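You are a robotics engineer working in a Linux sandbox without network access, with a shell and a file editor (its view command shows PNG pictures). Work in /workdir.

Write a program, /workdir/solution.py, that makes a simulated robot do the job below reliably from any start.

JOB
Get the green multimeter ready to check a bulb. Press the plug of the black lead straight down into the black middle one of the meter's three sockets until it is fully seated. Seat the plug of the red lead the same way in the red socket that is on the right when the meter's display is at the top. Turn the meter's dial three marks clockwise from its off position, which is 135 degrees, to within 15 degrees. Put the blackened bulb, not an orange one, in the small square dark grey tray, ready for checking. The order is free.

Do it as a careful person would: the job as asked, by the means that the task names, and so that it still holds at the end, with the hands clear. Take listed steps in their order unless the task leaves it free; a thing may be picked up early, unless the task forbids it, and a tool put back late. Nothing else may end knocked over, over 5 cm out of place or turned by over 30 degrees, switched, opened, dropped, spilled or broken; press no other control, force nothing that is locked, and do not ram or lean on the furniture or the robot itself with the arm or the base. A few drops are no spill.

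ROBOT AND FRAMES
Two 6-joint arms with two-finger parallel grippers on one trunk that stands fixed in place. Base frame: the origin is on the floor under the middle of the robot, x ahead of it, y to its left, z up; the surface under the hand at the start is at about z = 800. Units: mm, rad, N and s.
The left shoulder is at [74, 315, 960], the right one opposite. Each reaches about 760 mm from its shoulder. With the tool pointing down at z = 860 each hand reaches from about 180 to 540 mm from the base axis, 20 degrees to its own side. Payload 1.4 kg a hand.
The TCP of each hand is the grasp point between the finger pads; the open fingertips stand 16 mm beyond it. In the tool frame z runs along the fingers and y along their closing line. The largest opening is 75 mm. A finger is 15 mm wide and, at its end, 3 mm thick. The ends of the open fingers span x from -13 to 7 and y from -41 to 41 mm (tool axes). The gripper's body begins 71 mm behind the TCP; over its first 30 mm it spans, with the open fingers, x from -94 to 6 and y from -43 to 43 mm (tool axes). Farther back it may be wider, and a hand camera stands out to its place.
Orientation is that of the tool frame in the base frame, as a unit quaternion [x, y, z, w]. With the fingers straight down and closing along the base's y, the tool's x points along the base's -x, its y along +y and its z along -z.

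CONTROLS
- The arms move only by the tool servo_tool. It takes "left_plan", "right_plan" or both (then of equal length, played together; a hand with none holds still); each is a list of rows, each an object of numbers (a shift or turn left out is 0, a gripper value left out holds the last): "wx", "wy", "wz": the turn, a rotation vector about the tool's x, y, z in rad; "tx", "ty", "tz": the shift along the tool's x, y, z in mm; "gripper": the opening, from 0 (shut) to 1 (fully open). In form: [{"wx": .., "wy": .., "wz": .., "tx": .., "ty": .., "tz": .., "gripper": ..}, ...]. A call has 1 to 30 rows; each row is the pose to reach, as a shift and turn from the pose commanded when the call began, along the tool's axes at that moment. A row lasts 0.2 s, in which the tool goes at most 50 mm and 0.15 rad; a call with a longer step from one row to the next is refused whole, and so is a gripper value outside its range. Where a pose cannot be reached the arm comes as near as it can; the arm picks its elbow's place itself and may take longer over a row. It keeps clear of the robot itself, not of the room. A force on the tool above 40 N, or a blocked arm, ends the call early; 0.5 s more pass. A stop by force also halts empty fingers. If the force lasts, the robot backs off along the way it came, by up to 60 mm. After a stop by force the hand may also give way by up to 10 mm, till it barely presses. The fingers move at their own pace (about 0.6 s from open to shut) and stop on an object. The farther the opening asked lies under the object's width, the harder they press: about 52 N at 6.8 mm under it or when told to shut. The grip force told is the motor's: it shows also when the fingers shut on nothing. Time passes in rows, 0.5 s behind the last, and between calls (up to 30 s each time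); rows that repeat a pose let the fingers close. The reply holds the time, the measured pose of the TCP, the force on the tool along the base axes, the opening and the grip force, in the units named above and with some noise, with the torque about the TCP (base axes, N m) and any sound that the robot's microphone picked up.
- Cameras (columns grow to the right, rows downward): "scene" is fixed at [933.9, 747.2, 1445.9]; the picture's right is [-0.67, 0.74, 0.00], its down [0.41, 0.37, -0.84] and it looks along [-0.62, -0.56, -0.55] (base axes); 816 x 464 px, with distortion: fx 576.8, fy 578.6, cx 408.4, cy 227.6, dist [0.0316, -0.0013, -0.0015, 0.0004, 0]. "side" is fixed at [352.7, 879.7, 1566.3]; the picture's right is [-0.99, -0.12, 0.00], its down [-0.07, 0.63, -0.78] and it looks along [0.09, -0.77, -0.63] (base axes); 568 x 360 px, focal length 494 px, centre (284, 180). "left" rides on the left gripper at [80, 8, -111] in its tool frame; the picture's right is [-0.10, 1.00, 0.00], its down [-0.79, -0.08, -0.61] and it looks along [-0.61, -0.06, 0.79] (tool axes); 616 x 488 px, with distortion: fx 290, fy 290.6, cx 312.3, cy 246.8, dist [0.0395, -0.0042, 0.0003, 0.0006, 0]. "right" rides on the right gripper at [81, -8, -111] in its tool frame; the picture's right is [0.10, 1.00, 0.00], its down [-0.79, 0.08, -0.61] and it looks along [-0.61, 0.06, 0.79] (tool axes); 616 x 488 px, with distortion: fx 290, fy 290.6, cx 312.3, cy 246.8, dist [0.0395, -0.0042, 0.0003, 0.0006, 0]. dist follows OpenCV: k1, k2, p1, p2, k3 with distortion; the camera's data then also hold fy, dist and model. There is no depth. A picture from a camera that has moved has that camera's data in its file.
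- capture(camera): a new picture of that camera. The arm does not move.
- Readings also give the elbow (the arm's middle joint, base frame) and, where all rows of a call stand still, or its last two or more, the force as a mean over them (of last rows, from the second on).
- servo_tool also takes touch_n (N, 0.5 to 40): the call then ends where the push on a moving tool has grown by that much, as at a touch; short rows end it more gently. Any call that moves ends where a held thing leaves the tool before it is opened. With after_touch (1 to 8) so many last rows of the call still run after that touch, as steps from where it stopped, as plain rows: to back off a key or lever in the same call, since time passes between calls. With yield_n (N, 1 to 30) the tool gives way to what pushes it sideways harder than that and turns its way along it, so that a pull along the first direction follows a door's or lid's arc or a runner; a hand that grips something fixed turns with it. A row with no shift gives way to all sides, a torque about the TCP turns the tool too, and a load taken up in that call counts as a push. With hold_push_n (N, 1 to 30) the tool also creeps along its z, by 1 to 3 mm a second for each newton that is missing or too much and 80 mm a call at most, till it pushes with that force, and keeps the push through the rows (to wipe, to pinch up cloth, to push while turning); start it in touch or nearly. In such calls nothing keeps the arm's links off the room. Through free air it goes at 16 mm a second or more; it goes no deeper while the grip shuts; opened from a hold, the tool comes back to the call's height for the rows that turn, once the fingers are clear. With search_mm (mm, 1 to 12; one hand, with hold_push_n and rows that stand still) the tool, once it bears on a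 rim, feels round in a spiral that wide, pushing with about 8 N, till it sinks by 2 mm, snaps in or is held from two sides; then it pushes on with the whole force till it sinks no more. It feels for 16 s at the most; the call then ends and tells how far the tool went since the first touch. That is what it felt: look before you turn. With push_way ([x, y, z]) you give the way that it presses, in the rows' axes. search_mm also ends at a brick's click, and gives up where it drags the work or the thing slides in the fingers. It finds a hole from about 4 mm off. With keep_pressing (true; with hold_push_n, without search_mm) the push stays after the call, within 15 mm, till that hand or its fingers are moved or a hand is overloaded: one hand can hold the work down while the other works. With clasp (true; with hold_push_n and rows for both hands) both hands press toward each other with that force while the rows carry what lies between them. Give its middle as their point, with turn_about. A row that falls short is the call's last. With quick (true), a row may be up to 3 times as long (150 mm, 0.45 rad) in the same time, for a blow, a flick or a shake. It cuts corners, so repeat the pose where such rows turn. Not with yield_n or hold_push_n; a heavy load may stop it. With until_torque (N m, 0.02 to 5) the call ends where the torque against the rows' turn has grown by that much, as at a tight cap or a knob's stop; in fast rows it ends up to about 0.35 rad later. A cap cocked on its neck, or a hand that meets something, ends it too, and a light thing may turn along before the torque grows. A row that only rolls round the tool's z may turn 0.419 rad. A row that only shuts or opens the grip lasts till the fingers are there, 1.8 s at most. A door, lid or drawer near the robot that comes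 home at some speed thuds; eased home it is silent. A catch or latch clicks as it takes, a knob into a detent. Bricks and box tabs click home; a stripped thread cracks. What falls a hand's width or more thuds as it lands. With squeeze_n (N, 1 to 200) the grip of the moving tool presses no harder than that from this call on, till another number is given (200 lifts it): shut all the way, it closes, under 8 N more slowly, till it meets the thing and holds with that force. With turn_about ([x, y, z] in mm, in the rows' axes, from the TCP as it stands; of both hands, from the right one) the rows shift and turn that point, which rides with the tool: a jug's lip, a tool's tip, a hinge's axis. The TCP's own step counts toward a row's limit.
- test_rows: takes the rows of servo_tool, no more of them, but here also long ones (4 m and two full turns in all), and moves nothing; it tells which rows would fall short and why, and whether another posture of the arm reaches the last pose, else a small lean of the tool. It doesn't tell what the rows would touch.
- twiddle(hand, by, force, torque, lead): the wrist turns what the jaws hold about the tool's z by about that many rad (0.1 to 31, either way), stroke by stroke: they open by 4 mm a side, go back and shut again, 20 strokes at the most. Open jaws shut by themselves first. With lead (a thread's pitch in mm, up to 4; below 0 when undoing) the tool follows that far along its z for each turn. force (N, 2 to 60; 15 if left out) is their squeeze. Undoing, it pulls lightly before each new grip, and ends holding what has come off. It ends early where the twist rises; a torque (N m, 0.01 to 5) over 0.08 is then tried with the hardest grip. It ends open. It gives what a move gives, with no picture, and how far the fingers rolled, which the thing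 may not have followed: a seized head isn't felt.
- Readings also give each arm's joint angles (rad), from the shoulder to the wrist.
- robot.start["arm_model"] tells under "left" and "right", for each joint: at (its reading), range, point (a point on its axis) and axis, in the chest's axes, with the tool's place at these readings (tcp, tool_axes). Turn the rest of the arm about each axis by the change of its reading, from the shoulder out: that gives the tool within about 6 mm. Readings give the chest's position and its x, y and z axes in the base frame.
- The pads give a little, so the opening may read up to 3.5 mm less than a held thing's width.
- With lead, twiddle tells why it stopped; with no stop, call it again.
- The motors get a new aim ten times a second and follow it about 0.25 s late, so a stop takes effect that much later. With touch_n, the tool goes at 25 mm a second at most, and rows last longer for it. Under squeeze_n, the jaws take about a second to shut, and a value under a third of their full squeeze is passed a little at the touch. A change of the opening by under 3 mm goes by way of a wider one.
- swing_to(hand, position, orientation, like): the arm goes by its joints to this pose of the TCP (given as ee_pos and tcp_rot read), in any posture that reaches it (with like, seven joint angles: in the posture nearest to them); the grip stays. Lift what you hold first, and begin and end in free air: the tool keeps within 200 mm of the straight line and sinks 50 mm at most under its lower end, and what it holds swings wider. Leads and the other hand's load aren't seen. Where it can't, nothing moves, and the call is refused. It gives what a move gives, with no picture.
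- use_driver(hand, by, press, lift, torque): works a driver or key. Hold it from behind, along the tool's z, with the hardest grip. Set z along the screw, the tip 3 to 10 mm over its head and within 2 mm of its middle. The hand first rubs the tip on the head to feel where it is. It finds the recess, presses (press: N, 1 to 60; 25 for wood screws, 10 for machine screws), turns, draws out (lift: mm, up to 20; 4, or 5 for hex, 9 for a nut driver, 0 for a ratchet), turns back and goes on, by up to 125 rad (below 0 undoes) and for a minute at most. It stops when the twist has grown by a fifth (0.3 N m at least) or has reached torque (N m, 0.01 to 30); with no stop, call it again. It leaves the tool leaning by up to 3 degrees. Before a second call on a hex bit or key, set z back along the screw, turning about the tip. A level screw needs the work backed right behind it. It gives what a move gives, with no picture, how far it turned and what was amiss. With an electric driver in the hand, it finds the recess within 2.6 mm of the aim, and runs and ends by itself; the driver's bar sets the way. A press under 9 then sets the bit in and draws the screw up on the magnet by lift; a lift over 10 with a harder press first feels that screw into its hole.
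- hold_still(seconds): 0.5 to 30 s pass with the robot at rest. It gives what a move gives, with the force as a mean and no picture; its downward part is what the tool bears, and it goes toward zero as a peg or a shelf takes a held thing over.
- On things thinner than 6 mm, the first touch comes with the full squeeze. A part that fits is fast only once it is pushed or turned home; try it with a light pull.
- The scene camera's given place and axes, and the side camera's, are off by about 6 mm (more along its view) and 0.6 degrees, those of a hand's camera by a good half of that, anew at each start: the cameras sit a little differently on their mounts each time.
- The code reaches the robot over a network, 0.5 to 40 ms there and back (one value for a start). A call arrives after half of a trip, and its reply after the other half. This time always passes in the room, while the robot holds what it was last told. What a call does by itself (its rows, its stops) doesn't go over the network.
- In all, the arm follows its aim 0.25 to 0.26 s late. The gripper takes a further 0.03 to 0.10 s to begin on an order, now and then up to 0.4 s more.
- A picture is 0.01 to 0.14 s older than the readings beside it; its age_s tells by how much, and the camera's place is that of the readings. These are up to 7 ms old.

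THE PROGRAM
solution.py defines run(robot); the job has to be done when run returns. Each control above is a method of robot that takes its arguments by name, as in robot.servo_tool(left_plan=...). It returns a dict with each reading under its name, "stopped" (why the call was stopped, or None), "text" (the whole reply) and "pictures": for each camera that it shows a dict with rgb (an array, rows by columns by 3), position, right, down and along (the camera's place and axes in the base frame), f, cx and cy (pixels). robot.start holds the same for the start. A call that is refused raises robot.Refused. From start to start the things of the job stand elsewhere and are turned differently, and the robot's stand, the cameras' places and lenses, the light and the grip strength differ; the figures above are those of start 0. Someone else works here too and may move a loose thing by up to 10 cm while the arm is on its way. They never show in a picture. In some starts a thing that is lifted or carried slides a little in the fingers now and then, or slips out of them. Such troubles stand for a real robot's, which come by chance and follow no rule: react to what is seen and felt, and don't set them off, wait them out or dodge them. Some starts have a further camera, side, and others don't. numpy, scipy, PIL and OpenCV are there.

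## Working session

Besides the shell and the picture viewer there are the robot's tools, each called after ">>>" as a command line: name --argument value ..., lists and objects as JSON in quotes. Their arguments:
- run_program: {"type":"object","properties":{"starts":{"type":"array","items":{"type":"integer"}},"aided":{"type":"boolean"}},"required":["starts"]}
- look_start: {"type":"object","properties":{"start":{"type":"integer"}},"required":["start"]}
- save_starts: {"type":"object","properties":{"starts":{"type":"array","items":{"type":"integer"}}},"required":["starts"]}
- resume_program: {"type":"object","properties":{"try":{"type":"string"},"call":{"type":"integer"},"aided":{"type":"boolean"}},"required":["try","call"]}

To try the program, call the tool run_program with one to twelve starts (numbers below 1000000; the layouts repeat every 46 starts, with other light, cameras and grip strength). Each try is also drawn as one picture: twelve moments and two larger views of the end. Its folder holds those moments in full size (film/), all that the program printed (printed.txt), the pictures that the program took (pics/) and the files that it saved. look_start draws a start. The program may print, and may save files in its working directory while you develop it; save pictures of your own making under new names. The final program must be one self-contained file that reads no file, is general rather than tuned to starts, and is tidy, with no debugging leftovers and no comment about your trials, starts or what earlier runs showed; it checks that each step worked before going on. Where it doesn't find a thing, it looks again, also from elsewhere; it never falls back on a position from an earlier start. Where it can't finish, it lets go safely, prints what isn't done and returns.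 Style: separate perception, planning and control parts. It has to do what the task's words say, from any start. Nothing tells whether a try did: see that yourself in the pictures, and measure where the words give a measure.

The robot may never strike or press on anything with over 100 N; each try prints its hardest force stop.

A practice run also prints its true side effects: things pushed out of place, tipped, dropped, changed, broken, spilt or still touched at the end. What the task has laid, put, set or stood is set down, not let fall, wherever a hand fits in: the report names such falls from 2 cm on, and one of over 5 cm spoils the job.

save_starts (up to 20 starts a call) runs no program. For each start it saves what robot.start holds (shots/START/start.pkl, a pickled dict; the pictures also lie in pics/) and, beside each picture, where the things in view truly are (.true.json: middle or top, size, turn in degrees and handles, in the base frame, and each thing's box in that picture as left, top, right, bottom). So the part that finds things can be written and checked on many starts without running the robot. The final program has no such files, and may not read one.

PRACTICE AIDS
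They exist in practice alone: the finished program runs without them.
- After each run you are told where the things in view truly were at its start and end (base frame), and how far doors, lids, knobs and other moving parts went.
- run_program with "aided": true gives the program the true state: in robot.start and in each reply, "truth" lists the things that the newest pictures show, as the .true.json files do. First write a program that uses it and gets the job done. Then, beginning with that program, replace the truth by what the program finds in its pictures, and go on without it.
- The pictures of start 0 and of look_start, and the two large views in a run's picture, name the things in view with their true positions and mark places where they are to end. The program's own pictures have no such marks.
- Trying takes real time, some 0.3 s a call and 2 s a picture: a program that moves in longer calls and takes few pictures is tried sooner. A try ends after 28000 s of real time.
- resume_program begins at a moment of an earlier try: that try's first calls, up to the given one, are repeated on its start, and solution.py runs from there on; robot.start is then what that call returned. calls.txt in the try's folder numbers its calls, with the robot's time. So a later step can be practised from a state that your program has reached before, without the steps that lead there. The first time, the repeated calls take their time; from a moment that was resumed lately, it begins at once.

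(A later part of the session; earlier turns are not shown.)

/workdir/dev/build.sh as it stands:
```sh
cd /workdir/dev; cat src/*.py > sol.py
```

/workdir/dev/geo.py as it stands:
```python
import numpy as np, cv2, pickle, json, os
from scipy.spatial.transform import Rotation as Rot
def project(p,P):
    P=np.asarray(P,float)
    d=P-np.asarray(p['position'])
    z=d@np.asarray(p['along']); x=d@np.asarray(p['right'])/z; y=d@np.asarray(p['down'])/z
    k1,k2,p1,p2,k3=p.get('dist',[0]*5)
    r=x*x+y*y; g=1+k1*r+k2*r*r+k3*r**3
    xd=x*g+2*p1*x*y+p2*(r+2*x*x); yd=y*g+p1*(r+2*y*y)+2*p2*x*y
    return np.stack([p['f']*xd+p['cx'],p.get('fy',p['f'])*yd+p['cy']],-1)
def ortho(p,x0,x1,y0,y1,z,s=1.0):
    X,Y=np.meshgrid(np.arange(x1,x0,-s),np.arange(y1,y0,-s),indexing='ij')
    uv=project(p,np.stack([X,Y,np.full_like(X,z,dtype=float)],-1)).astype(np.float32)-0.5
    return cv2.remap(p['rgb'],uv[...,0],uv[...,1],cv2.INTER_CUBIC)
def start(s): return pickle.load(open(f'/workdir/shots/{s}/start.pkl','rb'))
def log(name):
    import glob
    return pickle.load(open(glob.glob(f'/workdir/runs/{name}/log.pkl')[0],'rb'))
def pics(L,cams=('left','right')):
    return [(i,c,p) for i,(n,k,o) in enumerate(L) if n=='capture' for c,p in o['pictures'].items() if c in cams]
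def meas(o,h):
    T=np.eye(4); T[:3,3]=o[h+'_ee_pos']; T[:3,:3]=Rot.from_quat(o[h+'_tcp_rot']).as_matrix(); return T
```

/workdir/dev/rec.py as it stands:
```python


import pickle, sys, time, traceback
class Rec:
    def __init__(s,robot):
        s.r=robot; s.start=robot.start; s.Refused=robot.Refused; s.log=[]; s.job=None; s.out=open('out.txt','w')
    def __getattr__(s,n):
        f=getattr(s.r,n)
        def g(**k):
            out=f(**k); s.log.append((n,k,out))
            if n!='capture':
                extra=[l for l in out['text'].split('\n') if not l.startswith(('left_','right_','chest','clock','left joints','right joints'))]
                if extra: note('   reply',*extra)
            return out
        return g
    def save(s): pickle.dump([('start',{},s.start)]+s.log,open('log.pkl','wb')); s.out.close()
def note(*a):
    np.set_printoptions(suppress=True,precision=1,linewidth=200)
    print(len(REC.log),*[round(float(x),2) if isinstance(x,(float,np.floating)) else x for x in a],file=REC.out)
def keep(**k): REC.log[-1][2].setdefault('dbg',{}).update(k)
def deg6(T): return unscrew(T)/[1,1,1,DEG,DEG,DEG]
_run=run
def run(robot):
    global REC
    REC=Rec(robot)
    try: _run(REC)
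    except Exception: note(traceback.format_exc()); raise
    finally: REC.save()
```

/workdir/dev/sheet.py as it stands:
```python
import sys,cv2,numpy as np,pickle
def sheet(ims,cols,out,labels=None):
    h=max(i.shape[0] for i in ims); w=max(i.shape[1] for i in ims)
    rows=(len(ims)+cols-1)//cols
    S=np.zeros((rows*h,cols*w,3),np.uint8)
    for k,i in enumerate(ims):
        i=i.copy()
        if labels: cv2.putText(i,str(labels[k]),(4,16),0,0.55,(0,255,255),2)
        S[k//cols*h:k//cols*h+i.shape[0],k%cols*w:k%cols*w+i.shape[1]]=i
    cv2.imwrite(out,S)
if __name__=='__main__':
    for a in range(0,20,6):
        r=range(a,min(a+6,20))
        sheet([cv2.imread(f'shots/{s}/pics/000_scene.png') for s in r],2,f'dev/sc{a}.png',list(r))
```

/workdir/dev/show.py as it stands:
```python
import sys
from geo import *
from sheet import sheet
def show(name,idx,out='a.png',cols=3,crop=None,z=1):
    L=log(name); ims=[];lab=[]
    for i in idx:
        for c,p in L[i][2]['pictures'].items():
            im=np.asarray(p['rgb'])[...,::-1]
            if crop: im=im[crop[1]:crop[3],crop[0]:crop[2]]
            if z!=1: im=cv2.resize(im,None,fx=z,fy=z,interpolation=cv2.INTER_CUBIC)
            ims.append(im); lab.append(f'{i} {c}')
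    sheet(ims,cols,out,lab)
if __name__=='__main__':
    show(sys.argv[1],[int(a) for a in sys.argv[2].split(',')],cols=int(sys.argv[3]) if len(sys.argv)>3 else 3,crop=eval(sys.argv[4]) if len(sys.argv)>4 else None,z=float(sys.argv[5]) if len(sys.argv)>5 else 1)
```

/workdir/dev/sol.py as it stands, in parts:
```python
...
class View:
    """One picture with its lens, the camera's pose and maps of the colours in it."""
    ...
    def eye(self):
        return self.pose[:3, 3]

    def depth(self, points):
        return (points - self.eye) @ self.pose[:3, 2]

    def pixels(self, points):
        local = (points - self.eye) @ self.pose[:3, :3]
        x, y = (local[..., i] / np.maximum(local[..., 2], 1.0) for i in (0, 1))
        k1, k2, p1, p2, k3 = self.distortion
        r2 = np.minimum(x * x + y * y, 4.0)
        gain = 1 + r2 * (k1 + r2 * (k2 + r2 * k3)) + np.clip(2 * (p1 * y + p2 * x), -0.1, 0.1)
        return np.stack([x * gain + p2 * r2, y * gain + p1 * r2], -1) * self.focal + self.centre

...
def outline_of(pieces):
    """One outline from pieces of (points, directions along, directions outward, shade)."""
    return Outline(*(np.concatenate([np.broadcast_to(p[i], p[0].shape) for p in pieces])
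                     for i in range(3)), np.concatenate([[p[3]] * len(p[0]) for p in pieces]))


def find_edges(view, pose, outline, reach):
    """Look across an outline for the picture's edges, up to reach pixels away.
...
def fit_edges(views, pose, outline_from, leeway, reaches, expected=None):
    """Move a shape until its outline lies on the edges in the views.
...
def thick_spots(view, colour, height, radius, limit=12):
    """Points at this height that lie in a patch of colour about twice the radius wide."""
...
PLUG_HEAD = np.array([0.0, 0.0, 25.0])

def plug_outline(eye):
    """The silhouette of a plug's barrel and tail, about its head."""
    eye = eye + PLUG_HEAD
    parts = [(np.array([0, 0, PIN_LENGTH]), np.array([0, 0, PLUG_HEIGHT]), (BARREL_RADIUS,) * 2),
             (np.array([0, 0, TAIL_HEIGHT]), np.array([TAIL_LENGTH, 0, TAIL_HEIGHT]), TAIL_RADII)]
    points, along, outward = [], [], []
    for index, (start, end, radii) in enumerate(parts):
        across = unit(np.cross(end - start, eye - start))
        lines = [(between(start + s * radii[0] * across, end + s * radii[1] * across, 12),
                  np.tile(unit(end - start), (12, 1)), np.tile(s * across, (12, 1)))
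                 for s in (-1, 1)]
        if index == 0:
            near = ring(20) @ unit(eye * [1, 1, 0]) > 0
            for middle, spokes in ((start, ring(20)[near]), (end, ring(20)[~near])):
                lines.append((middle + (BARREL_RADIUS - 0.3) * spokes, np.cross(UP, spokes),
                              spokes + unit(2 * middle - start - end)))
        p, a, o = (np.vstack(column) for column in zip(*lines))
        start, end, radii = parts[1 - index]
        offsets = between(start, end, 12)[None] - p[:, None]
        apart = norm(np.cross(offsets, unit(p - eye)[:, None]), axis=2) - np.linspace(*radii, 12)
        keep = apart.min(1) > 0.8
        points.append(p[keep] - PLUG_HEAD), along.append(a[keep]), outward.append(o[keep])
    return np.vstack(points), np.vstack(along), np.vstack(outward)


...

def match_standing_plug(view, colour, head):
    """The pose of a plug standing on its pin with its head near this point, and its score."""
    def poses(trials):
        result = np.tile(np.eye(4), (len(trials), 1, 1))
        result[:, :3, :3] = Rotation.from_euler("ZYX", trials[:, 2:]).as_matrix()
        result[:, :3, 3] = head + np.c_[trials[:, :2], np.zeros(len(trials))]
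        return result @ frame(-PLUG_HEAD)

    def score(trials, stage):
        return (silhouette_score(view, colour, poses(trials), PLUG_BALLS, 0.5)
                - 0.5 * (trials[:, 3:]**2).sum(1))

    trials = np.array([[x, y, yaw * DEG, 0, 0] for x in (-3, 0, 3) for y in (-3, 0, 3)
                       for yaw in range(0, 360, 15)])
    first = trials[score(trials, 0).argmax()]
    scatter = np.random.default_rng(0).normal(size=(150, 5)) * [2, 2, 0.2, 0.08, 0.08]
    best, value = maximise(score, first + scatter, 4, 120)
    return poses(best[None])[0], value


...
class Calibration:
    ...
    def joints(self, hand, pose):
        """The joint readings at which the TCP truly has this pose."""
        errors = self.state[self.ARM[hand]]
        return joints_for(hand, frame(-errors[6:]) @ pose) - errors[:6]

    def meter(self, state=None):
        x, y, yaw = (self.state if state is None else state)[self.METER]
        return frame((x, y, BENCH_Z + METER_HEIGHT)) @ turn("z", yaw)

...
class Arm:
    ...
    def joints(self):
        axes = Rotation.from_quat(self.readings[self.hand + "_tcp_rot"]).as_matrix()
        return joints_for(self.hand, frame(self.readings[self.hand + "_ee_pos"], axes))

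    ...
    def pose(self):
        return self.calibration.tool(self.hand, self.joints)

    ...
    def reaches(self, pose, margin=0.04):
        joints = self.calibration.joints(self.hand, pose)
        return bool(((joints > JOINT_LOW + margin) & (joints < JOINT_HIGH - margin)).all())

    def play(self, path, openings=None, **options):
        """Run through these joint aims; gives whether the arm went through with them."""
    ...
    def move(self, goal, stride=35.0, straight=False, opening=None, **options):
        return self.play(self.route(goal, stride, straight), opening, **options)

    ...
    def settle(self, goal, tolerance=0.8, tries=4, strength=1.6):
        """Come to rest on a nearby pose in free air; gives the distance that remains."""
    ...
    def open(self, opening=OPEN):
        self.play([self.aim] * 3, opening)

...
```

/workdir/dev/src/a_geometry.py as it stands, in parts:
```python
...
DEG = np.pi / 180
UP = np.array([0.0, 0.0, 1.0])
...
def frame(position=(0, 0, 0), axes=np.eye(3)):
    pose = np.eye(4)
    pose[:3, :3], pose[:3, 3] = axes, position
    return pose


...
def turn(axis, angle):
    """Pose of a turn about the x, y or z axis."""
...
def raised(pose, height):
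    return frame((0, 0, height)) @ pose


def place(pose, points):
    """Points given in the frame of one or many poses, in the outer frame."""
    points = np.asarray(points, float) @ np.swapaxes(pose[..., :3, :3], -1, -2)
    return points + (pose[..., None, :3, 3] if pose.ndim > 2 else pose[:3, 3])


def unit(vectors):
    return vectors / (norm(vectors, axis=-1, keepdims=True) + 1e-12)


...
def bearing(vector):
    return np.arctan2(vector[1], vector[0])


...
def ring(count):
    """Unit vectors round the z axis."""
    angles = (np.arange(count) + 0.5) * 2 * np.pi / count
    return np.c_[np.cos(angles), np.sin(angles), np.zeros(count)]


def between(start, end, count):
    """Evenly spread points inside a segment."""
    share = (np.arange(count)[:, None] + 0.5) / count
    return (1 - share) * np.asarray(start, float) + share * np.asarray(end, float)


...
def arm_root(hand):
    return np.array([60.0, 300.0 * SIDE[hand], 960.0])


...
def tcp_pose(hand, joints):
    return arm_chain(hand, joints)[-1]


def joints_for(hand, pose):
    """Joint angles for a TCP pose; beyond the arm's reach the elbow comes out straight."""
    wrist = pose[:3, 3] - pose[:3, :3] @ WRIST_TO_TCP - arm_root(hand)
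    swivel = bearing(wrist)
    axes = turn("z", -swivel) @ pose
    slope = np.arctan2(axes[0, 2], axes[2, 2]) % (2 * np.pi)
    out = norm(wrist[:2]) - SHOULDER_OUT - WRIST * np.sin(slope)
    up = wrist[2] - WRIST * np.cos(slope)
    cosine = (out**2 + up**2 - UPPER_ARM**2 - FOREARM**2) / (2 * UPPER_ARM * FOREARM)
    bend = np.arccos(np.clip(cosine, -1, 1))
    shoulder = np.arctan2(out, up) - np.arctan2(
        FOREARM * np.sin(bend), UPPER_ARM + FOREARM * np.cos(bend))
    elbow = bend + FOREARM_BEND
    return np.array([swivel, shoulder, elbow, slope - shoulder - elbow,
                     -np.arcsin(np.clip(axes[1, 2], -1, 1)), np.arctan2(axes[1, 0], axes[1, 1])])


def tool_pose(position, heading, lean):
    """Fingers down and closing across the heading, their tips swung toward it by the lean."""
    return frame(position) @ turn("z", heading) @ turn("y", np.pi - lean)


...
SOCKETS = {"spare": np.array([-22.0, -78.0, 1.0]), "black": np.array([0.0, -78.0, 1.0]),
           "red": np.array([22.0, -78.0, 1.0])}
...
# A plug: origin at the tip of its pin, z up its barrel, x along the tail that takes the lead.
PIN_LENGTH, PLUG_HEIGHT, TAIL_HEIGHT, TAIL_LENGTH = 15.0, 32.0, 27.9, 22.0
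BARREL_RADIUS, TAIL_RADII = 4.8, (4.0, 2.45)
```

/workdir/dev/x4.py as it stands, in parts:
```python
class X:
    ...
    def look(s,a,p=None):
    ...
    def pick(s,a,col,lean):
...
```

```bash
cd /workdir/dev; python - <<'E'
import re
s=open('src/c_things.py').read()
a=s.index('def plug_outline(eye):'); b=s.index('def match_standing_plug')
s=s[:a]+'''def rod_outline(eye, start, end, radii, count):
    """Points, directions along and directions outward of a tapering rod's silhouette."""
    axis = unit(end - start)
    across = unit(np.cross(axis, eye - start))
    lines = [(between(start + s * radii[0] * across, end + s * radii[1] * across, count),
              np.tile(axis, (count, 1)), np.tile(s * across, (count, 1))) for s in (-1, 1)]
    spokes = ring(2 * count)[:, :2] @ [across, np.cross(axis, across)]
    for middle, radius, way in ((start, radii[0], -axis), (end, radii[1], axis)):
        rim = spokes[(spokes @ (eye - middle)) * (way @ (eye - middle)) < 0]
        lines.append((middle + (radius - CHAMFER) * rim, np.cross(axis, rim), rim + way))
    return [np.vstack(column) for column in zip(*lines)]


def plug_outline(eye, colour, with_pin):
    """The silhouette of a plug, about its head."""
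    pin = -PLUG_HEAD, PIN_LENGTH * UP - PLUG_HEAD, (PIN_RADIUS,) * 2
    barrel = pin[1], PLUG_HEIGHT * UP - PLUG_HEAD, (BARREL_RADIUS,) * 2
    root = TAIL_HEIGHT * UP - PLUG_HEAD
    tail = root, root + [TAIL_LENGTH, 0, 0], TAIL_RADII
    pieces = []
    for part, count, (start, end, radii), shade in (
            (barrel, 12, tail, colour), (tail, 8, barrel, colour), (pin, 6, barrel, "black")):
        points, along, outward = rod_outline(eye, *part, count)
        offsets = between(start, end, 6)[None] - points[:, None]
        apart = norm(np.cross(offsets, unit(points - eye)[:, None]), axis=2)
        free = (apart - np.linspace(*radii, 6)).min(1) > 0.8
        pieces.append((points[free], along[free], outward[free], shade))
    return outline_of(pieces if with_pin else pieces[:2])


def fit_plug(views, colour, guess, leeway, reaches=(3, 2, 2), expected=None, with_pin=True):
    """The plug's exact pose near a guess; the leeway is that of its head."""
    head = frame(PLUG_HEAD)
    fit = fit_edges(views, guess @ head, lambda eye: plug_outline(eye, colour, with_pin),
                    leeway, reaches, None if expected is None else expected @ head)
    return fit._replace(pose=fit.pose @ inv(head))


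'''+s[b:]
open('src/c_things.py','w').write(s)
s=open('src/a_geometry.py').read()
s=s.replace('BARREL_RADIUS, TAIL_RADII = 4.8, (4.0, 2.45)','PIN_RADIUS, BARREL_RADIUS, TAIL_RADII, CHAMFER = 1.9, 4.8, (4.0, 2.45), 0.3')
open('src/a_geometry.py','w').write(s)
s=open('src/b_view.py').read()
s=s.replace('np.concatenate([[p[3]] * len(p[0]) for p in pieces]))','np.array([p[3] for p in pieces for _ in p[0]]))')
open('src/b_view.py','w').write(s)
E
sh build.sh; cat > pba.py <<'E'
import sol,time; from sol import *
from geo import start,log,pics
from sheet import sheet
from scipy.optimize import least_squares
np.set_printoptions(suppress=True,linewidth=160,precision=2)
D=[];ims=[]
for nm in('004_start3','005_start2','005_start10','008_start16'):
    L=log(nm); T={t['name']:t for t in L[0][2]['truth']}
    for i,c,p in pics(L,('left',)):
        if nm[2]=='8' and i>21: break
        v=View(p)
        for col in('red','black'):
            R=[match_standing_plug(v,col,s) for s in thick_spots(v,col,825,5) if v.depth(s)<230]
            R.sort(key=lambda r:-r[1]); tr=T[col+' lead plug']
            for P,sc in R[:1]:
                f=fit_plug([v],col,P,[4,4,4,.1,.1,.3],(4,3,2,2)); ok=norm(P[:2,3]-tr['centre'][:2])<35
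                if ok and f.share>.7: D.append([v,col,f.pose,P]); print(nm[-2:],i,col,round(f.share,2),round(np.arccos(f.pose[2,2])/DEG),tr['tilt'],end=' | ')
def setp(x): sol.PIN_LENGTH,sol.TAIL_HEIGHT,sol.TAIL_RADII=x[0],x[1],(x[2],x[3]); sol.BARREL_RADIUS,sol.PIN_RADIUS,sol.TAIL_LENGTH,sol.CHAMFER=x[4:]
def cost(x):
    setp(x); tot=[]
    for d in D:
        v,col,P,P0=d
        f=fit_plug([v],col,P,[4,4,4,.1,.1,.3],(2,),P0); H=f.pose@frame(PLUG_HEAD)
        o=plug_outline(place(inv(H),v.eye),col,True); e=find_edges(v,H,o,2)
        m=((v.pixels(place(H,o.points))-e[0])*e[1]).sum(1); tot.append(np.log1p((np.where(e[2],m,2)/.4)**2).mean()+0.002*(f.pose[2,3]-800)**2/9)
    return np.mean(tot)
from scipy.optimize import minimize
x0=np.array([15,27.9,4,2.45,4.8,1.9,22,.3]); r=minimize(cost,x0,method='Nelder-Mead',options=dict(maxfev=400,initial_simplex=np.vstack([x0,x0+np.diag([-1,.7,.3,.3,.2,.15,1,.3])]))); print(len(D),r.x,r.fun,cost(x0)); setp(r.x)
for v,col,P,P0 in D[-18:]:
    H=fit_plug([v],col,P,[4,4,3,.1,.1,.3],(2,2),P0).pose@frame(PLUG_HEAD); c=v.pixels(H[:3,3]-[0,0,5]); im=cv2.resize(cv2.getRectSubPix(v.rgb,(71,71),tuple(c)),None,fx=4,fy=4,interpolation=cv2.INTER_CUBIC)[...,::-1].copy()
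    for u in v.pixels(place(H,plug_outline(place(inv(H),v.eye),col,True)[0])): cv2.circle(im,tuple(np.rint((u-c+35.5)*4-.5).astype(int)),1,(0,255,0),-1)
    ims.append(im)
sheet(ims,6,'a.png')
E
time python pba.py
```

```text
t3 3 black 1.0 4 3 | t3 5 black 0.85 2 3 | t3 17 black 0.78 2 3 | t3 19 red 0.85 6 4 | t3 21 black 0.74 15 3 | t2 4 red 0.89 9 2 | t2 10 red 0.86 4 2 | t2 14 red 0.87 5 2 | t2 16 red 0.86 7 2 | t2 16 black 0.92 3 1 | t2 18 red 0.93 2 2 | t2 20 black 0.83 5 1 | t2 22 red 0.82 2 2 | t2 22 black 0.85 1 1 | t2 24 black 0.86 5 1 | 10 10 red 0.98 8 8 | 10 10 black 0.86 7 0 | 10 12 red 0.84 8 8 | 10 14 red 0.71 9 8 | 10 16 red 0.77 11 8 | 10 16 black 0.78 10 0 | 10 18 red 0.84 9 8 | 10 18 black 0.88 6 0 | 10 20 red 0.84 8 8 | 10 20 black 0.87 6 0 | 16 10 red 0.8 1 1 | 16 14 red 0.85 2 1 | 16 14 black 0.85 4 0 | 16 17 black 0.85 2 0 | 29 [13.84 28.13  3.98  2.49  4.85  1.78 21.45  0.19] 0.6134228000129435 0.7467855014301416
real	0m35.113s
user	0m34.588s
sys	0m0.599s
```

View /workdir/dev/a.png

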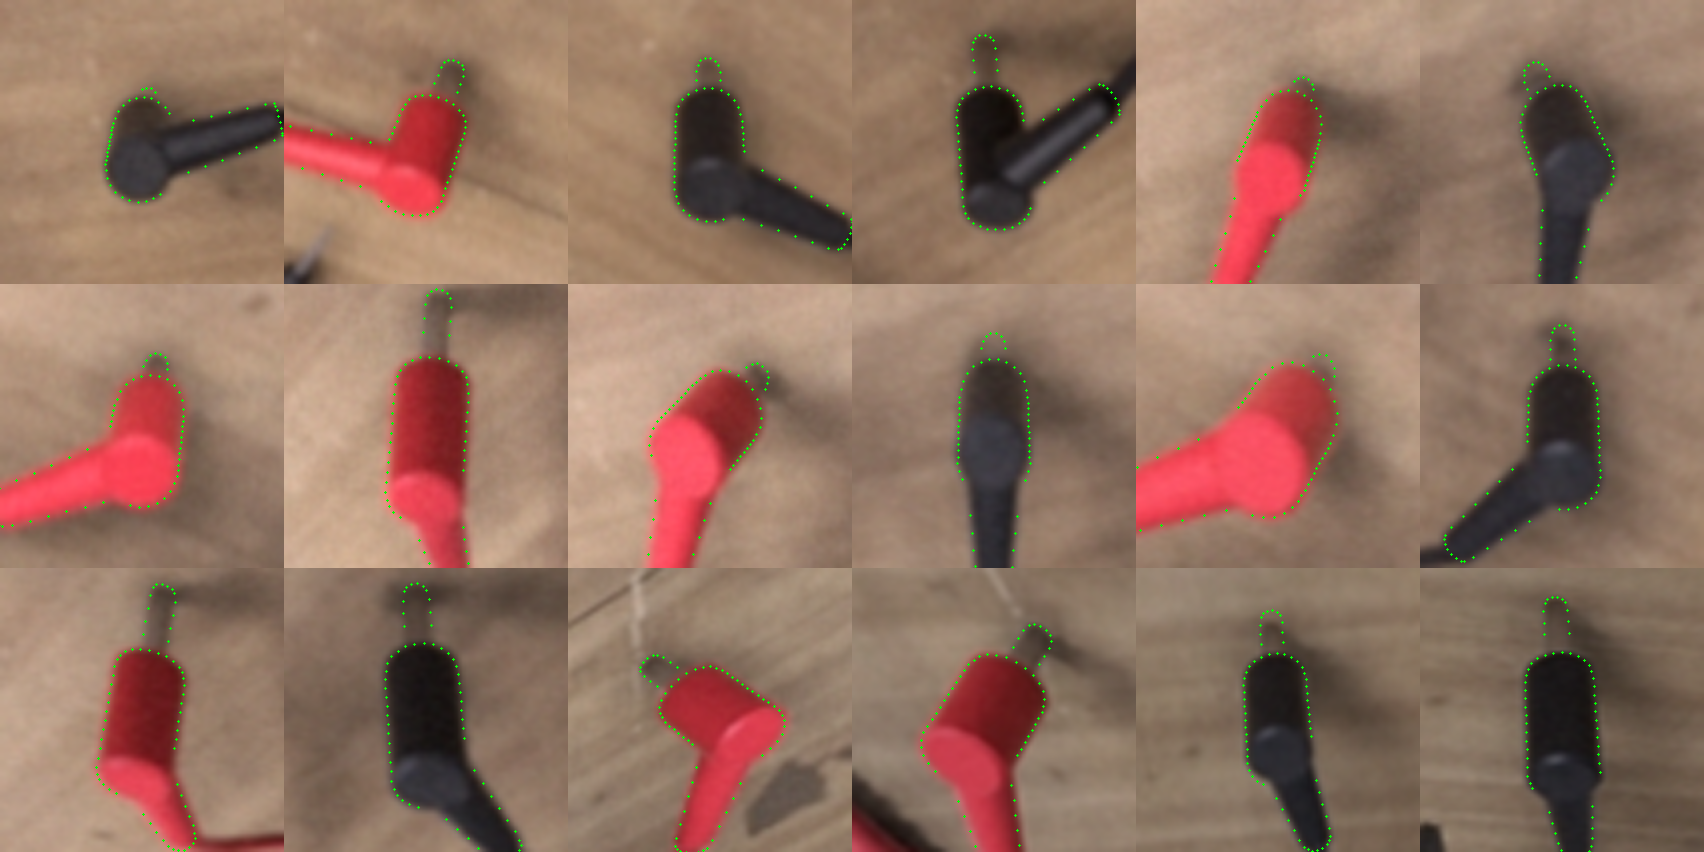

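```bash
cd /workdir/dev; python - <<'E'
s=open('src/a_geometry.py').read()
s=s.replace('15.0, 32.0, 27.9, 22.0','14.0, 32.0, 28.0, 21.7').replace('1.9, 4.8, (4.0, 2.45), 0.3','1.8, 4.85, (4.0, 2.5), 0.2')
s=s.replace('''def joints_for(hand''','''def jacobian(hand, joints, point):
    """How a point of the tool moves with each joint."""
    points = [place(tcp_pose(hand, joints + step), point) for step in np.eye(7, 6) * 1e-6]
    return (np.array(points[:6]) - points[6]).T / 1e-6


def joints_for(hand''')
open('src/a_geometry.py','w').write(s)
s=open('x4.py').read()
s=s[:s.index('def run(robot)')]
open('xb.py','w').write(s)
E
cat > x5.py <<'E'
KP=np.array([80,80,80,10,10,10])*1e3
def run(robot):
    x=X(robot); a=x.arms['left']; b=x.arms['right']; col='red'
    H=x.pick(a,col,25*DEG); G=a.pose; note('H',deg6(H)[:3],H[:3,2]/DEG)
    a.move(raised(G,70),12,True); v=x.look(a); f=fit_plug([v],col,a.pose@H,[1,1,1,.05,.05,.1],(6,4,3,2,2)); note('held',f.share,f.matched,deg6(inv(a.pose@H)@f.pose),a.opening); H=inv(a.pose)@f.pose
    S=lambda:place(x.cal.meter(),SOCKETS[col]); rad=bearing(S()-arm_root('left'))
    yaw=rad+(0 if H[0,0]<0 else np.pi)
    goal=lambda h:frame(S()+[0,0,h])@turn('z',yaw)@inv(H)
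    rel=lambda:deg6(inv(frame(S())@turn('z',rad))@a.pose@H@turn('z',rad-yaw))
    a.move(goal(25),20); a.settle(goal(14),2,1); x.look(a)
    q0=a.aim.copy(); m0=a.joints
    for j,st in((3,3),(4,3),(1,5)):
        R=[]
        for k in [1,2,3,4,5,6,5,4,3,2,1,0,-1,-2,-3,-4]:
            a.play([q0+np.eye(6)[j]*k*st*1e-3]); R.append((k*st,round((a.joints-m0)[j]*1e3)))
        note('joint',j,R,(a.joints-m0)*1e3)
    hd=bearing(S()-arm_root('right')); T=tool_pose(S()-125*np.array([np.cos(hd),np.sin(hd),0])+[0,0,45],hd,25*DEG); note('reach',b.reaches(T)); b.move(T)
    V=[x.look(a),x.look(b)]; f=fit_plug(V,col,a.pose@H,[2,2,2,.03,.1,.1],(4,3,2,2),with_pin=False); note('hover',f.share,f.matched,deg6(inv(a.pose@H)@f.pose)); keep(plug=f.pose)
    for off in(3.5,2.0,1.2,.6,0,0):
        a.settle(goal(4),1.5,2); x.look(a); tgt=S()+place(turn('z',rad),[0,off,0]); J=[1,3,4]
        for k in range(5):
            d=np.linalg.solve(jacobian('left',a.joints,H[:3,3])[:,J],tgt-place(a.pose,H[:3,3])); 
            if norm(d[1:])<.0015: break
            q=a.aim.copy(); q[3:5]=a.joints[3:5]+d[1:]
            a.play([q+np.array([0,0,0,.016,.012,0])*(-1)**i*(1-i/8) for i in range(9)])
        note('off',off,'trim',k,d*1e3,rel())
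        q=a.aim.copy(); s0=a.joints[1]
        for e in (0,.02):
            q1=q.copy(); q1[1]=s0+d[0]+.017+e; a.play(list(between(a.aim,q1,3))+[q1]); note('  land',e,rel(),x.rd['left_contact_force'])
        v=x.look(a); note('  seen',rel()); x.look(b)
        if rel()[2]<-2.5: break
        a.play(list(between(a.aim,q-np.eye(6)[1]*.02,3)))
    else: return
    for F in(4,7,10,13,16,20,25):
        q=x.cal.joints('left',goal(max(rel()[2]-2,-14))); q=q+jacobian('left',q,H[:3,3]).T@[0,0,-F]/KP
        a.play(list(between(a.aim,q,4))+[q]*3); r=rel(); x.look(a); note('push',F,r,rel(),x.rd['left_mean force']); x.look(b)
    q=a.joints; a.play(list(between(a.aim,q,8))+[q]); q=a.joints; a.play([q]); note('relaxed',rel(),x.rd['left_contact_force']); x.look(a); note(rel())
    a.open(22); x.look(a); x.look(b); a.move(raised(a.pose,40),12,True); a.open(); x.look(a); x.look(b)
E
sh build.sh; cat sol.py xb.py x5.py rec.py > ../solution.py
```

```text
(no output)
```

>>> run_program --starts '[16,62]' --aided true

```text
start 16: the program ran to its end; ended at 149 s after 139 calls; force stops 0; side effects: none; picture: runs/009_start16/film.png
truly, at the start (base frame, mm): black lead plug middle [600.0, 315.0, 816.0], turned 104.0 degrees; green multimeter middle [465.0, 57.0, 819.0], turned -88.0 degrees; red lead plug middle [577.0, 196.0, 816.0], turned 67.0 degrees; green multimeter dial middle [448.0, 56.0, 843.0], turned to 0.0 degrees (shut 0.0, open 180.0); blackened bulb middle [530.0, -101.0, 811.0], turned -90.0 degrees; small tray middle [413.0, -239.0, 810.0], turned 28.0 degrees; blue ring lug middle [591.0, -376.0, 803.0], turned -85.0 degrees; relay middle [610.0, -250.0, 820.0], turned -40.0 degrees; green multimeter hold button middle [490.0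, 83.0, 840.0], slid to -0.0 (shut 0.0, open 2.0); green ring lug middle [625.0, -364.0, 803.0], turned -89.0 degrees; black bench probe middle [628.0, 266.0, 805.0], turned 174.0 degrees; green multimeter light button middle [491.0, 66.0, 840.0], slid to -0.0 (shut 0.0, open 2.0); left bench drawer middle [455.0, 140.0, 684.0], slid to 0.0 (shut 0.0, open 320.0); green multimeter max button middle [491.0, 49.0, 840.0], slid to -0.0 (shut 0.0, open 2.0); yellow ring lug middle [659.0, -352.0, 803.0], turned -93.0 degrees; indicator bulb middle [657.0, 382.0, 811.0], turned -50.0 degrees
truly, at the end (base frame, mm): black lead plug middle [600.0, 315.0, 816.0], turned 104.0 degrees; green multimeter middle [465.0, 57.0, 819.0], turned -88.0 degrees; red lead plug middle [394.0, 27.0, 841.0], turned 52.0 degrees; green multimeter dial middle [448.0, 56.0, 843.0], turned to 0.0 degrees (shut 0.0, open 180.0); blackened bulb middle [530.0, -101.0, 811.0], turned -90.0 degrees; small tray middle [413.0, -239.0, 810.0], turned 28.0 degrees; green multimeter rel button middle [492.0, 33.0, 840.0], slid to -0.0 (shut 0.0, open 2.0); green multimeter max button middle [491.0, 49.0, 840.0], slid to -0.0 (shut 0.0, open 2.0); green multimeter light button middle [491.0, 66.0, 840.0], slid to -0.0 (shut 0.0, open 2.0); green multimeter hold button middle [490.0, 83.0, 840.0], slid to -0.0 (shut 0.0, open 2.0); left bench drawer middle [455.0, 140.0, 684.0], slid to 0.0 (shut 0.0, open 320.0); blown fuse middle [619.0, -63.0, 802.0], turned -30.0 degrees; red bench lead middle [649.0, 92.0, 816.0]; red bench probe middle [622.0, 154.0, 805.0], turned 172.0 degrees; relay middle [630.0, -120.0, 820.0], turned -76.0 degrees; car fuse middle [687.0, -51.0, 802.0], turned -60.0 degrees
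truly, parts that move: green multimeter dial turns from 0 (shut) to 180 (open) degrees: 0 at the start, 0 to 0 on the way, 0 at the end; green multimeter hold button slides from 0 (shut) to 2 (open) mm: -0 at the start, -0 to -0 on the way, -0 at the end; green multimeter light button slides from 0 (shut) to 2 (open) mm: -0 at the start, -0 to -0 on the way, -0 at the end; left bench drawer slides from 0 (shut) to 320 (open) mm: 0 at the start, 0 to 0 on the way, 0 at the end; green multimeter max button slides from 0 (shut) to 2 (open) mm: -0 at the start, -0 to -0 on the way, -0 at the end; green multimeter rel button slides from 0 (shut) to 2 (open) mm: -0 at the start, -0 to -0 on the way, -0 at the end

start 62: the program ran to its end; ended at 166 s after 150 calls; force stops 0; side effects: none; picture: runs/009_start62/film.png
truly, at the start (base frame, mm): black lead plug middle [600.0, 315.0, 816.0], turned 104.0 degrees; green multimeter middle [465.0, 57.0, 819.0], turned -88.0 degrees; red lead plug middle [577.0, 196.0, 816.0], turned 67.0 degrees; green multimeter dial middle [448.0, 56.0, 843.0], turned to 0.0 degrees (shut 0.0, open 180.0); blackened bulb middle [530.0, -101.0, 811.0], turned -90.0 degrees; small tray middle [413.0, -239.0, 810.0], turned 28.0 degrees; blue ring lug middle [591.0, -376.0, 803.0], turned -85.0 degrees; relay middle [610.0, -250.0, 820.0], turned -40.0 degrees; green multimeter hold button middle [490.0, 83.0, 840.0], slid to -0.0 (shut 0.0, open 2.0); green ring lug middle [625.0, -364.0, 803.0], turned -89.0 degrees; black bench probe middle [628.0, 266.0, 805.0], turned 174.0 degrees; green multimeter light button middle [491.0, 66.0, 840.0], slid to -0.0 (shut 0.0, open 2.0); left bench drawer middle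 [455.0, 140.0, 684.0], slid to 0.0 (shut 0.0, open 320.0); green multimeter max button middle [491.0, 49.0, 840.0], slid to -0.0 (shut 0.0, open 2.0); yellow ring lug middle [659.0, -352.0, 803.0], turned -93.0 degrees; indicator bulb middle [657.0, 382.0, 811.0], turned -50.0 degrees
truly, at the end (base frame, mm): black lead plug middle [600.0, 315.0, 816.0], turned 104.0 degrees; green multimeter middle [465.0, 57.0, 819.0], turned -88.0 degrees; red lead plug middle [394.0, 27.0, 841.0], turned 51.0 degrees; green multimeter dial middle [448.0, 56.0, 843.0], turned to 0.0 degrees (shut 0.0, open 180.0); blackened bulb middle [530.0, -101.0, 811.0], turned -90.0 degrees; small tray middle [413.0, -239.0, 810.0], turned 28.0 degrees; green multimeter rel button middle [492.0, 33.0, 840.0], slid to -0.0 (shut 0.0, open 2.0); green multimeter max button middle [491.0, 49.0, 840.0], slid to -0.0 (shut 0.0, open 2.0); green multimeter light button middle [491.0, 66.0, 840.0], slid to -0.0 (shut 0.0, open 2.0); green multimeter hold button middle [490.0, 83.0, 840.0], slid to -0.0 (shut 0.0, open 2.0); left bench drawer middle [455.0, 140.0, 684.0], slid to 0.0 (shut 0.0, open 320.0); blown fuse middle [619.0, -63.0, 802.0], turned -30.0 degrees; red bench lead middle [650.0, 92.0, 816.0]; red bench probe middle [623.0, 154.0, 805.0], turned 172.0 degrees; relay middle [630.0, -120.0, 820.0], turned -76.0 degrees; car fuse middle [687.0, -51.0, 802.0], turned -60.0 degrees
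truly, parts that move: green multimeter dial turns from 0 (shut) to 180 (open) degrees: 0 at the start, 0 to 0 on the way, 0 at the end; green multimeter hold button slides from 0 (shut) to 2 (open) mm: -0 at the start, -0 to -0 on the way, -0 at the end; green multimeter light button slides from 0 (shut) to 2 (open) mm: -0 at the start, -0 to -0 on the way, -0 at the end; left bench drawer slides from 0 (shut) to 320 (open) mm: 0 at the start, 0 to 0 on the way, 0 at the end; green multimeter max button slides from 0 (shut) to 2 (open) mm: -0 at the start, -0 to -0 on the way, -0 at the end; green multimeter rel button slides from 0 (shut) to 2 (open) mm: -0 at the start, -0 to -0 on the way, -0 at the end
```

```bash
cd /workdir; for s in 16 62; do grep -v "meter fit" runs/009_start$s/out.txt | cut -c1-260; done; cd dev; python - <<'E'
from geo import *
from show import show
L=log('009_start16'); I=[i for i,c,p in pics(L)]; show('009_start16',[I[-21],I[-20],I[-4],I[-3],I[-2],I[-1]],crop=(190,120,430,300),z=2.3)
E
```

```text
5 meter [463.7  64.3 837. ] 0.38
7 mount 0.93
10 mount 0.95
12 plug red 1.89 [577.6 196.5 799.2   1.4  -3.3 -22.7]
14 plug red 1.8 [576.4 196.8 801.    1.5  -3.  -23.5]
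17 pre 0.96 0.94 [575.7 197.1 801.3   0.6  -3.8 -22.6]
21 settle 1.06
22 at 0.57 [576.3 196.2 800.    0.3  -3.7 -21.8] in tool [10.5 -0.4 35.1]
23 grip 8.8
24 H [10.8 -0.4 35. ] [-21.   -1.  -53.3]
26 held 0.68 28 [-0.7  0.4 -1.   0.2  3.4 -1.4] 8.8
45 joint 3 [(3, -3), (6, -2), (9, 2), (12, 11), (15, 11), (18, 11), (15, 11), (12, 11), (9, 10), (6, 11), (3, 11), (0, -3), (-3, -3), (-6, -3), (-9, -3), (-12, -12)] [ -0.5   0.6  -0.6 -12.1  -2.2   0.2]
61 joint 4 [(3, -1), (6, -2), (9, 7), (12, 7), (15, 8), (18, 8), (15, 8), (12, 10), (9, 8), (6, 8), (3, -1), (0, 2), (-3, 2), (-6, -5), (-9, -5), (-12, -9)] [-1.4 -0.3  0.8 -3.6 -9.4  3.1]
77 joint 1 [(5, 0), (10, -1), (15, -1), (20, 9), (25, 8), (30, 18), (25, 17), (20, 18), (15, 18), (10, 18), (5, 16), (0, 6), (-5, 5), (-10, 2), (-15, -6), (-20, -13)] [  0.2 -12.9   4.   -3.2  -1.9   0.9]
77 reach True
80 hover 0.78 43 [-0.2  0.8  0.   0.2  1.5  1.1]
84 off 3.5 trim 2 [11.8  0.5 -0.8] [ 1.5  3.4  4.8  0.7 -0.5  0.3]
85   land 0 [ 0.3  4.4 -1.8  0.7  0.4  0.4] [-1.1, 0.7, 0.5]
86   land 0.02 [ 0.1  3.4 -2.6  0.8  0.6  0.2] [-3.8, 2.8, 2.8]
87   seen [ 0.3  3.2 -1.9  0.7  0.6  0.3]
96 off 2.0 trim 4 [ 9.8  7.3 -0.5] [ 1.2  1.7  3.5  0.6 -0.3  0.1]
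97   land 0 [-0.1  1.8 -2.   0.7  0.4  0. ] [-2.8, 1.5, 0.0]
98   land 0.02 [ 0.3  1.9 -2.4  0.7  0.6  0. ] [-1.6, 1.6, 3.8]
99   seen [ 0.5  2.1 -1.8  0.8  0.5  0.1]
104 off 1.2 trim 1 [ 8.4 -0.2  1.1] [ 0.9  1.4  3.4  0.3 -0.3  0.2]
105   land 0 [-0.2  1.8 -0.6  0.4  0.3  0.1] [-0.9, -0.3, -0.4]
106   land 0.02 [-0.3  1.1 -4.6  0.3  0.8  0.1] [-3.1, 2.4, 2.8]
107   seen [ 0.6  0.1 -4.2  0.3  0.6  0.2]
110 push 4 [ 0.1  0.5 -7.5  0.2  0.3  0.1] [ 0.4  0.  -7.4  0.3  0.3  0.2] [1.34, -1.28, 3.15]
113 push 7 [ 0.1  0.3 -9.4 -0.   0.1  0.1] [ 0.4  0.  -8.8  0.   0.   0.1] [1.59, -1.95, 6.58]
116 push 10 [ -0.1   0.2 -10.    0.1   0.1   0.1] [ 0.4  0.  -9.6  0.  -0.1  0.2] [0.49, -1.66, 9.94]
118    reply heard: snap
119 push 13 [ -1.    0.1 -15.1   0.2   0.2   0.1] [ -0.   -0.1 -14.5   0.    0.1   0.1] [-1.18, 0.13, 9.75]
122 push 16 [ -0.6  -0.4 -15.1   0.    0.1   0.1] [  0.   -0.2 -14.8   0.   -0.1   0.1] [-0.03, -0.38, 13.88]
125 push 20 [ -0.9   0.3 -15.9   0.2   0.1   0.2] [  0.   -0.2 -14.9   0.1  -0.1   0.1] [-0.15, -0.69, 17.94]
128 push 25 [ -3.    0.2 -17.5   0.2   0.7   0.1] [ -0.1  -0.2 -14.9   0.1   0.1   0.1] [-0.5, -0.36, 22.39]
131 relaxed [ 7.1 -2.7 -8.8 -0.3 -1.4 -0.1] [0.0, 0.5, -2.1]
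132 [ -0.2  -0.3 -14.6   0.1   0.1   0. ]
5 meter [458.3  52.  834.6] 0.53
7 mount 0.93
10 mount 0.96
12 plug red 1.94 [577.7 196.  799.4   2.1  -2.8 -22.5]
14 plug red 1.92 [577.5 195.4 799.7   1.2  -3.6 -23.6]
17 pre 0.95 0.92 [577.2 195.  800.2   0.3  -3.8 -23.4]
19 settle 0.35
20 at 0.53 [577.9 194.3 799.3   1.   -3.7 -22.4] in tool [10.5  0.3 36. ]
21 grip 9.0
22 H [11.7 -0.2 35.5] [-21.3  -1.9 -53.2]
24 held 0.67 28 [ 0.3  0.1 -0.1 -1.1 -0.6 -0.8] 9.0
43 joint 3 [(3, 0), (6, 0), (9, 0), (12, 0), (15, 15), (18, 15), (15, 15), (12, 16), (9, 15), (6, 15), (3, 3), (0, 3), (-3, 3), (-6, 3), (-9, -4), (-12, -4)] [-1.2  0.5 -2.9 -4.1 -0.4 -0.6]
59 joint 4 [(3, 1), (6, 4), (9, 3), (12, 3), (15, 11), (18, 10), (15, 11), (12, 11), (9, 9), (6, 10), (3, 10), (0, 4), (-3, 4), (-6, -1), (-9, -1), (-12, -1)] [ 1.6 -1.2 -0.9 -1.8 -0.6  2.3]
75 joint 1 [(5, -1), (10, -1), (15, -1), (20, 9), (25, 7), (30, 17), (25, 17), (20, 18), (15, 18), (10, 16), (5, 14), (0, 11), (-5, 7), (-10, 0), (-15, -3), (-20, -9)] [-0.6 -8.9 -4.5  0.4  0.1  2.3]
75 reach True
78 hover 0.77 44 [-0.4  0.9  0.2  1.1  1.6 -3.4]
85 off 3.5 trim 4 [14.4  0.7 -1.8] [ 0.8  4.3  6.   1.  -0.3  0.4]
86   land 0 [ 0.2  4.6 -0.6  0.9  0.4  0.4] [-0.6, -0.3, 2.0]
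87   land 0.02 [-0.2  4.6 -2.6  1.   0.8  0.5] [0.0, -1.0, 5.6]
88   seen [ 0.2  3.7 -1.9  0.9  0.7  0.4]
94 off 2.0 trim 2 [11.8 -0.7 -1. ] [ 1.2  1.8  4.7  0.5 -0.1  0.1]
95   land 0 [-0.   2.5 -2.   0.7  0.7  0.2] [0.9, -1.1, 2.3]
96   land 0.02 [-0.1  2.6 -2.4  0.8  0.9  0.2] [-1.7, 1.9, 4.2]
97   seen [ 0.2  2.2 -2.1  0.7  0.8  0.2]
104 off 1.2 trim 3 [ 7.6 -0.7  0.3] [0.7 1.3 3.  0.4 0.1 0.1]
105   land 0 [ 0.1  2.2 -1.1  0.5  0.5  0.2] [0.1, -1.3, 1.4]
106   land 0.02 [ 0.   1.5 -2.6  0.5  0.7  0.1] [-1.0, 1.0, 3.3]
107   seen [ 0.2  1.4 -2.   0.5  0.7  0.1]
115 off 0.6 trim 4 [ 6.6  0.  -1.2] [ 0.8  0.4  2.7  0.3 -0.2 -0.1]
116   land 0 [ 0.4  0.7 -0.2  0.3  0.2 -0.1] [-3.2, 2.4, 0.3]
117   land 0.02 [-0.   0.2 -3.9  0.2  0.5 -0.1] [-2.1, 1.5, 1.9]
118   seen [ 0.7 -0.1 -3.4  0.1  0.4  0.2]
121 push 4 [ 0.3 -0.3 -5.6  0.   0.   0.1] [ 0.7 -0.1 -5.5  0.1  0.   0.1] [3.46, -2.9, 3.82]
124 push 7 [ 0.3  0.7 -8.7  0.2 -0.1  0.1] [ 0.7 -0.1 -8.3  0.1 -0.2  0.1] [2.79, -2.04, 6.0]
127 push 10 [  0.5   0.2 -10.1   0.2  -0.1   0.2] [ 0.7 -0.1 -9.5  0.2 -0.3  0.1] [-1.39, 0.71, 8.3]
130 push 13 [  0.4   0.2 -10.6   0.2  -0.3  -0. ] [  0.7  -0.1 -10.2   0.2  -0.4   0.1] [-0.6, -0.41, 12.7]
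132    reply heard: snap
133 push 16 [ -0.6  -0.3 -15.1   0.2   0.1   0.1] [  0.1  -0.3 -14.7   0.2  -0.1   0.1] [-0.52, -0.24, 13.36]
136 push 20 [ -0.3   0.3 -15.6   0.2  -0.3   0.1] [  0.3  -0.2 -14.9   0.2  -0.5   0.1] [-0.18, -1.15, 18.31]
139 push 25 [ -2.7  -0.1 -17.4   0.4   0.6   0. ] [  0.3  -0.2 -15.1   0.3  -0.    0.1] [-1.41, 0.04, 21.92]
142 relaxed [ 6.3 -2.3 -9.3 -0.1 -1.6  0. ] [0.2, -0.6, -1.4]
143 [  0.1  -0.3 -14.7   0.3  -0.3   0. ]
```

View /workdir/dev/a.png

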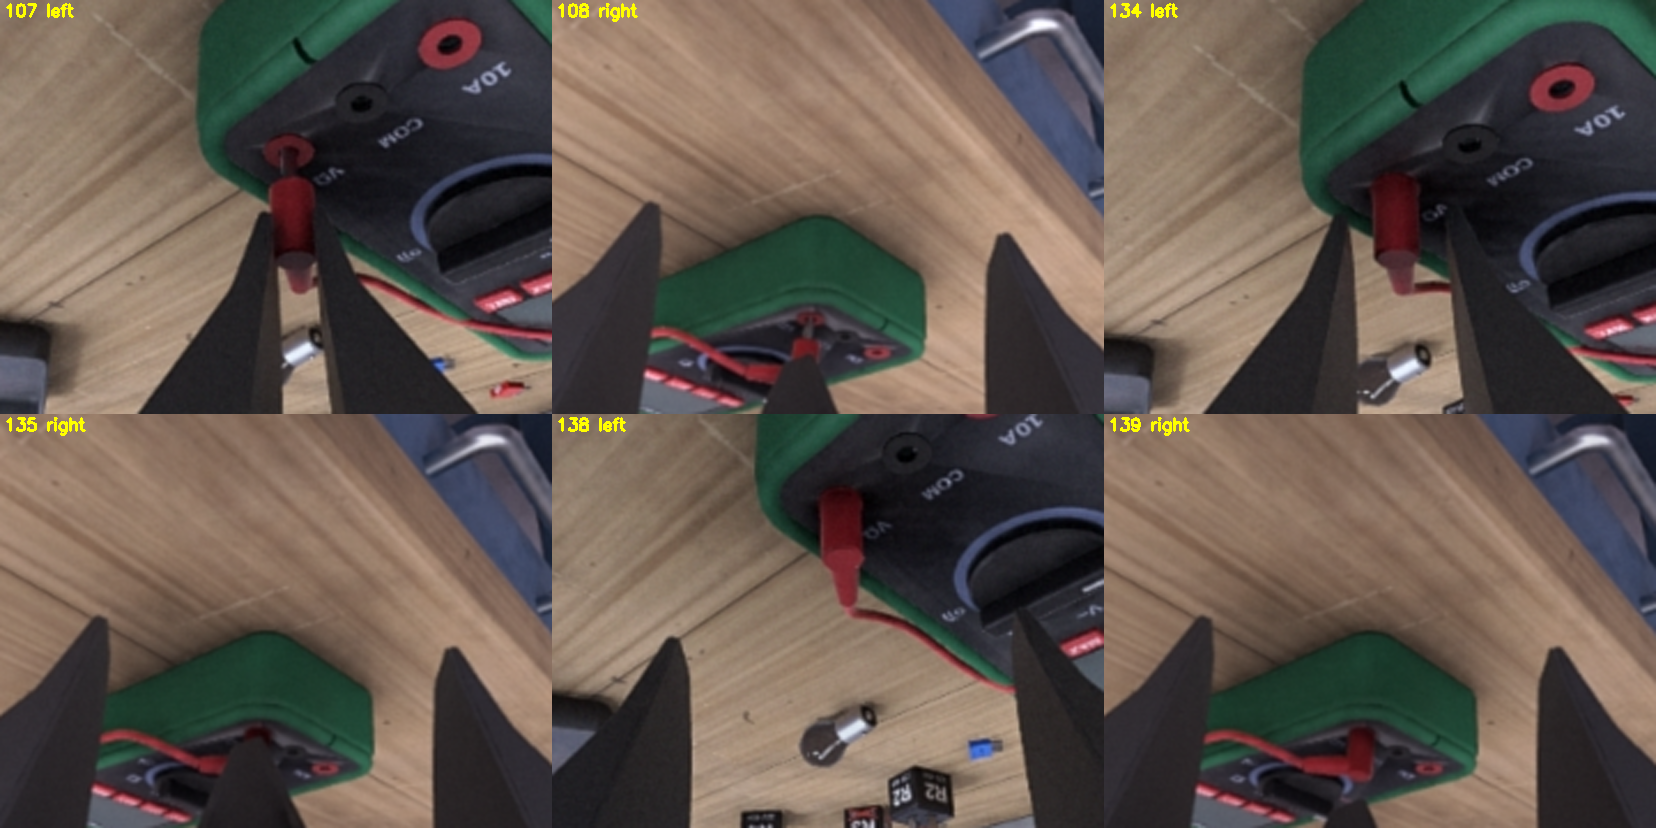

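```bash
cd /workdir/dev; ls ../runs/008_start16/film | head -14 | tr '\n' ' '; python - <<'E'
from geo import *
from sheet import sheet
import glob
F=sorted(glob.glob('../runs/008_start16/film/*'))
ims=[cv2.resize(cv2.imread(f)[230:464,200:520],None,fx=1.6,fy=1.6) for f in F[2:7]]
L=log('008_start16'); ims.append(cv2.resize(L[53][2]['pictures']['left']['rgb'][...,::-1],(512,374)))
sheet(ims,3,'a.png')
ims=[];S=[0,1,2,3,4,5,6,7,8,9,10,11,12,13,14,15,17,18]
for s in S:
    p=start(s)['pictures']['scene']; ims.append(ortho(p,330,1000,-60,600,805,2.3)[...,::-1])
sheet(ims,6,'b.png',S)
E
```

```text
00_0s.png 01_10s.png 02_30s.png 03_44s.png 04_56s.png 05_68s.png 06_99s.png 07_112s.png 08_128s.png 09_145s.png 10_172s.png 11_189s.png 
```

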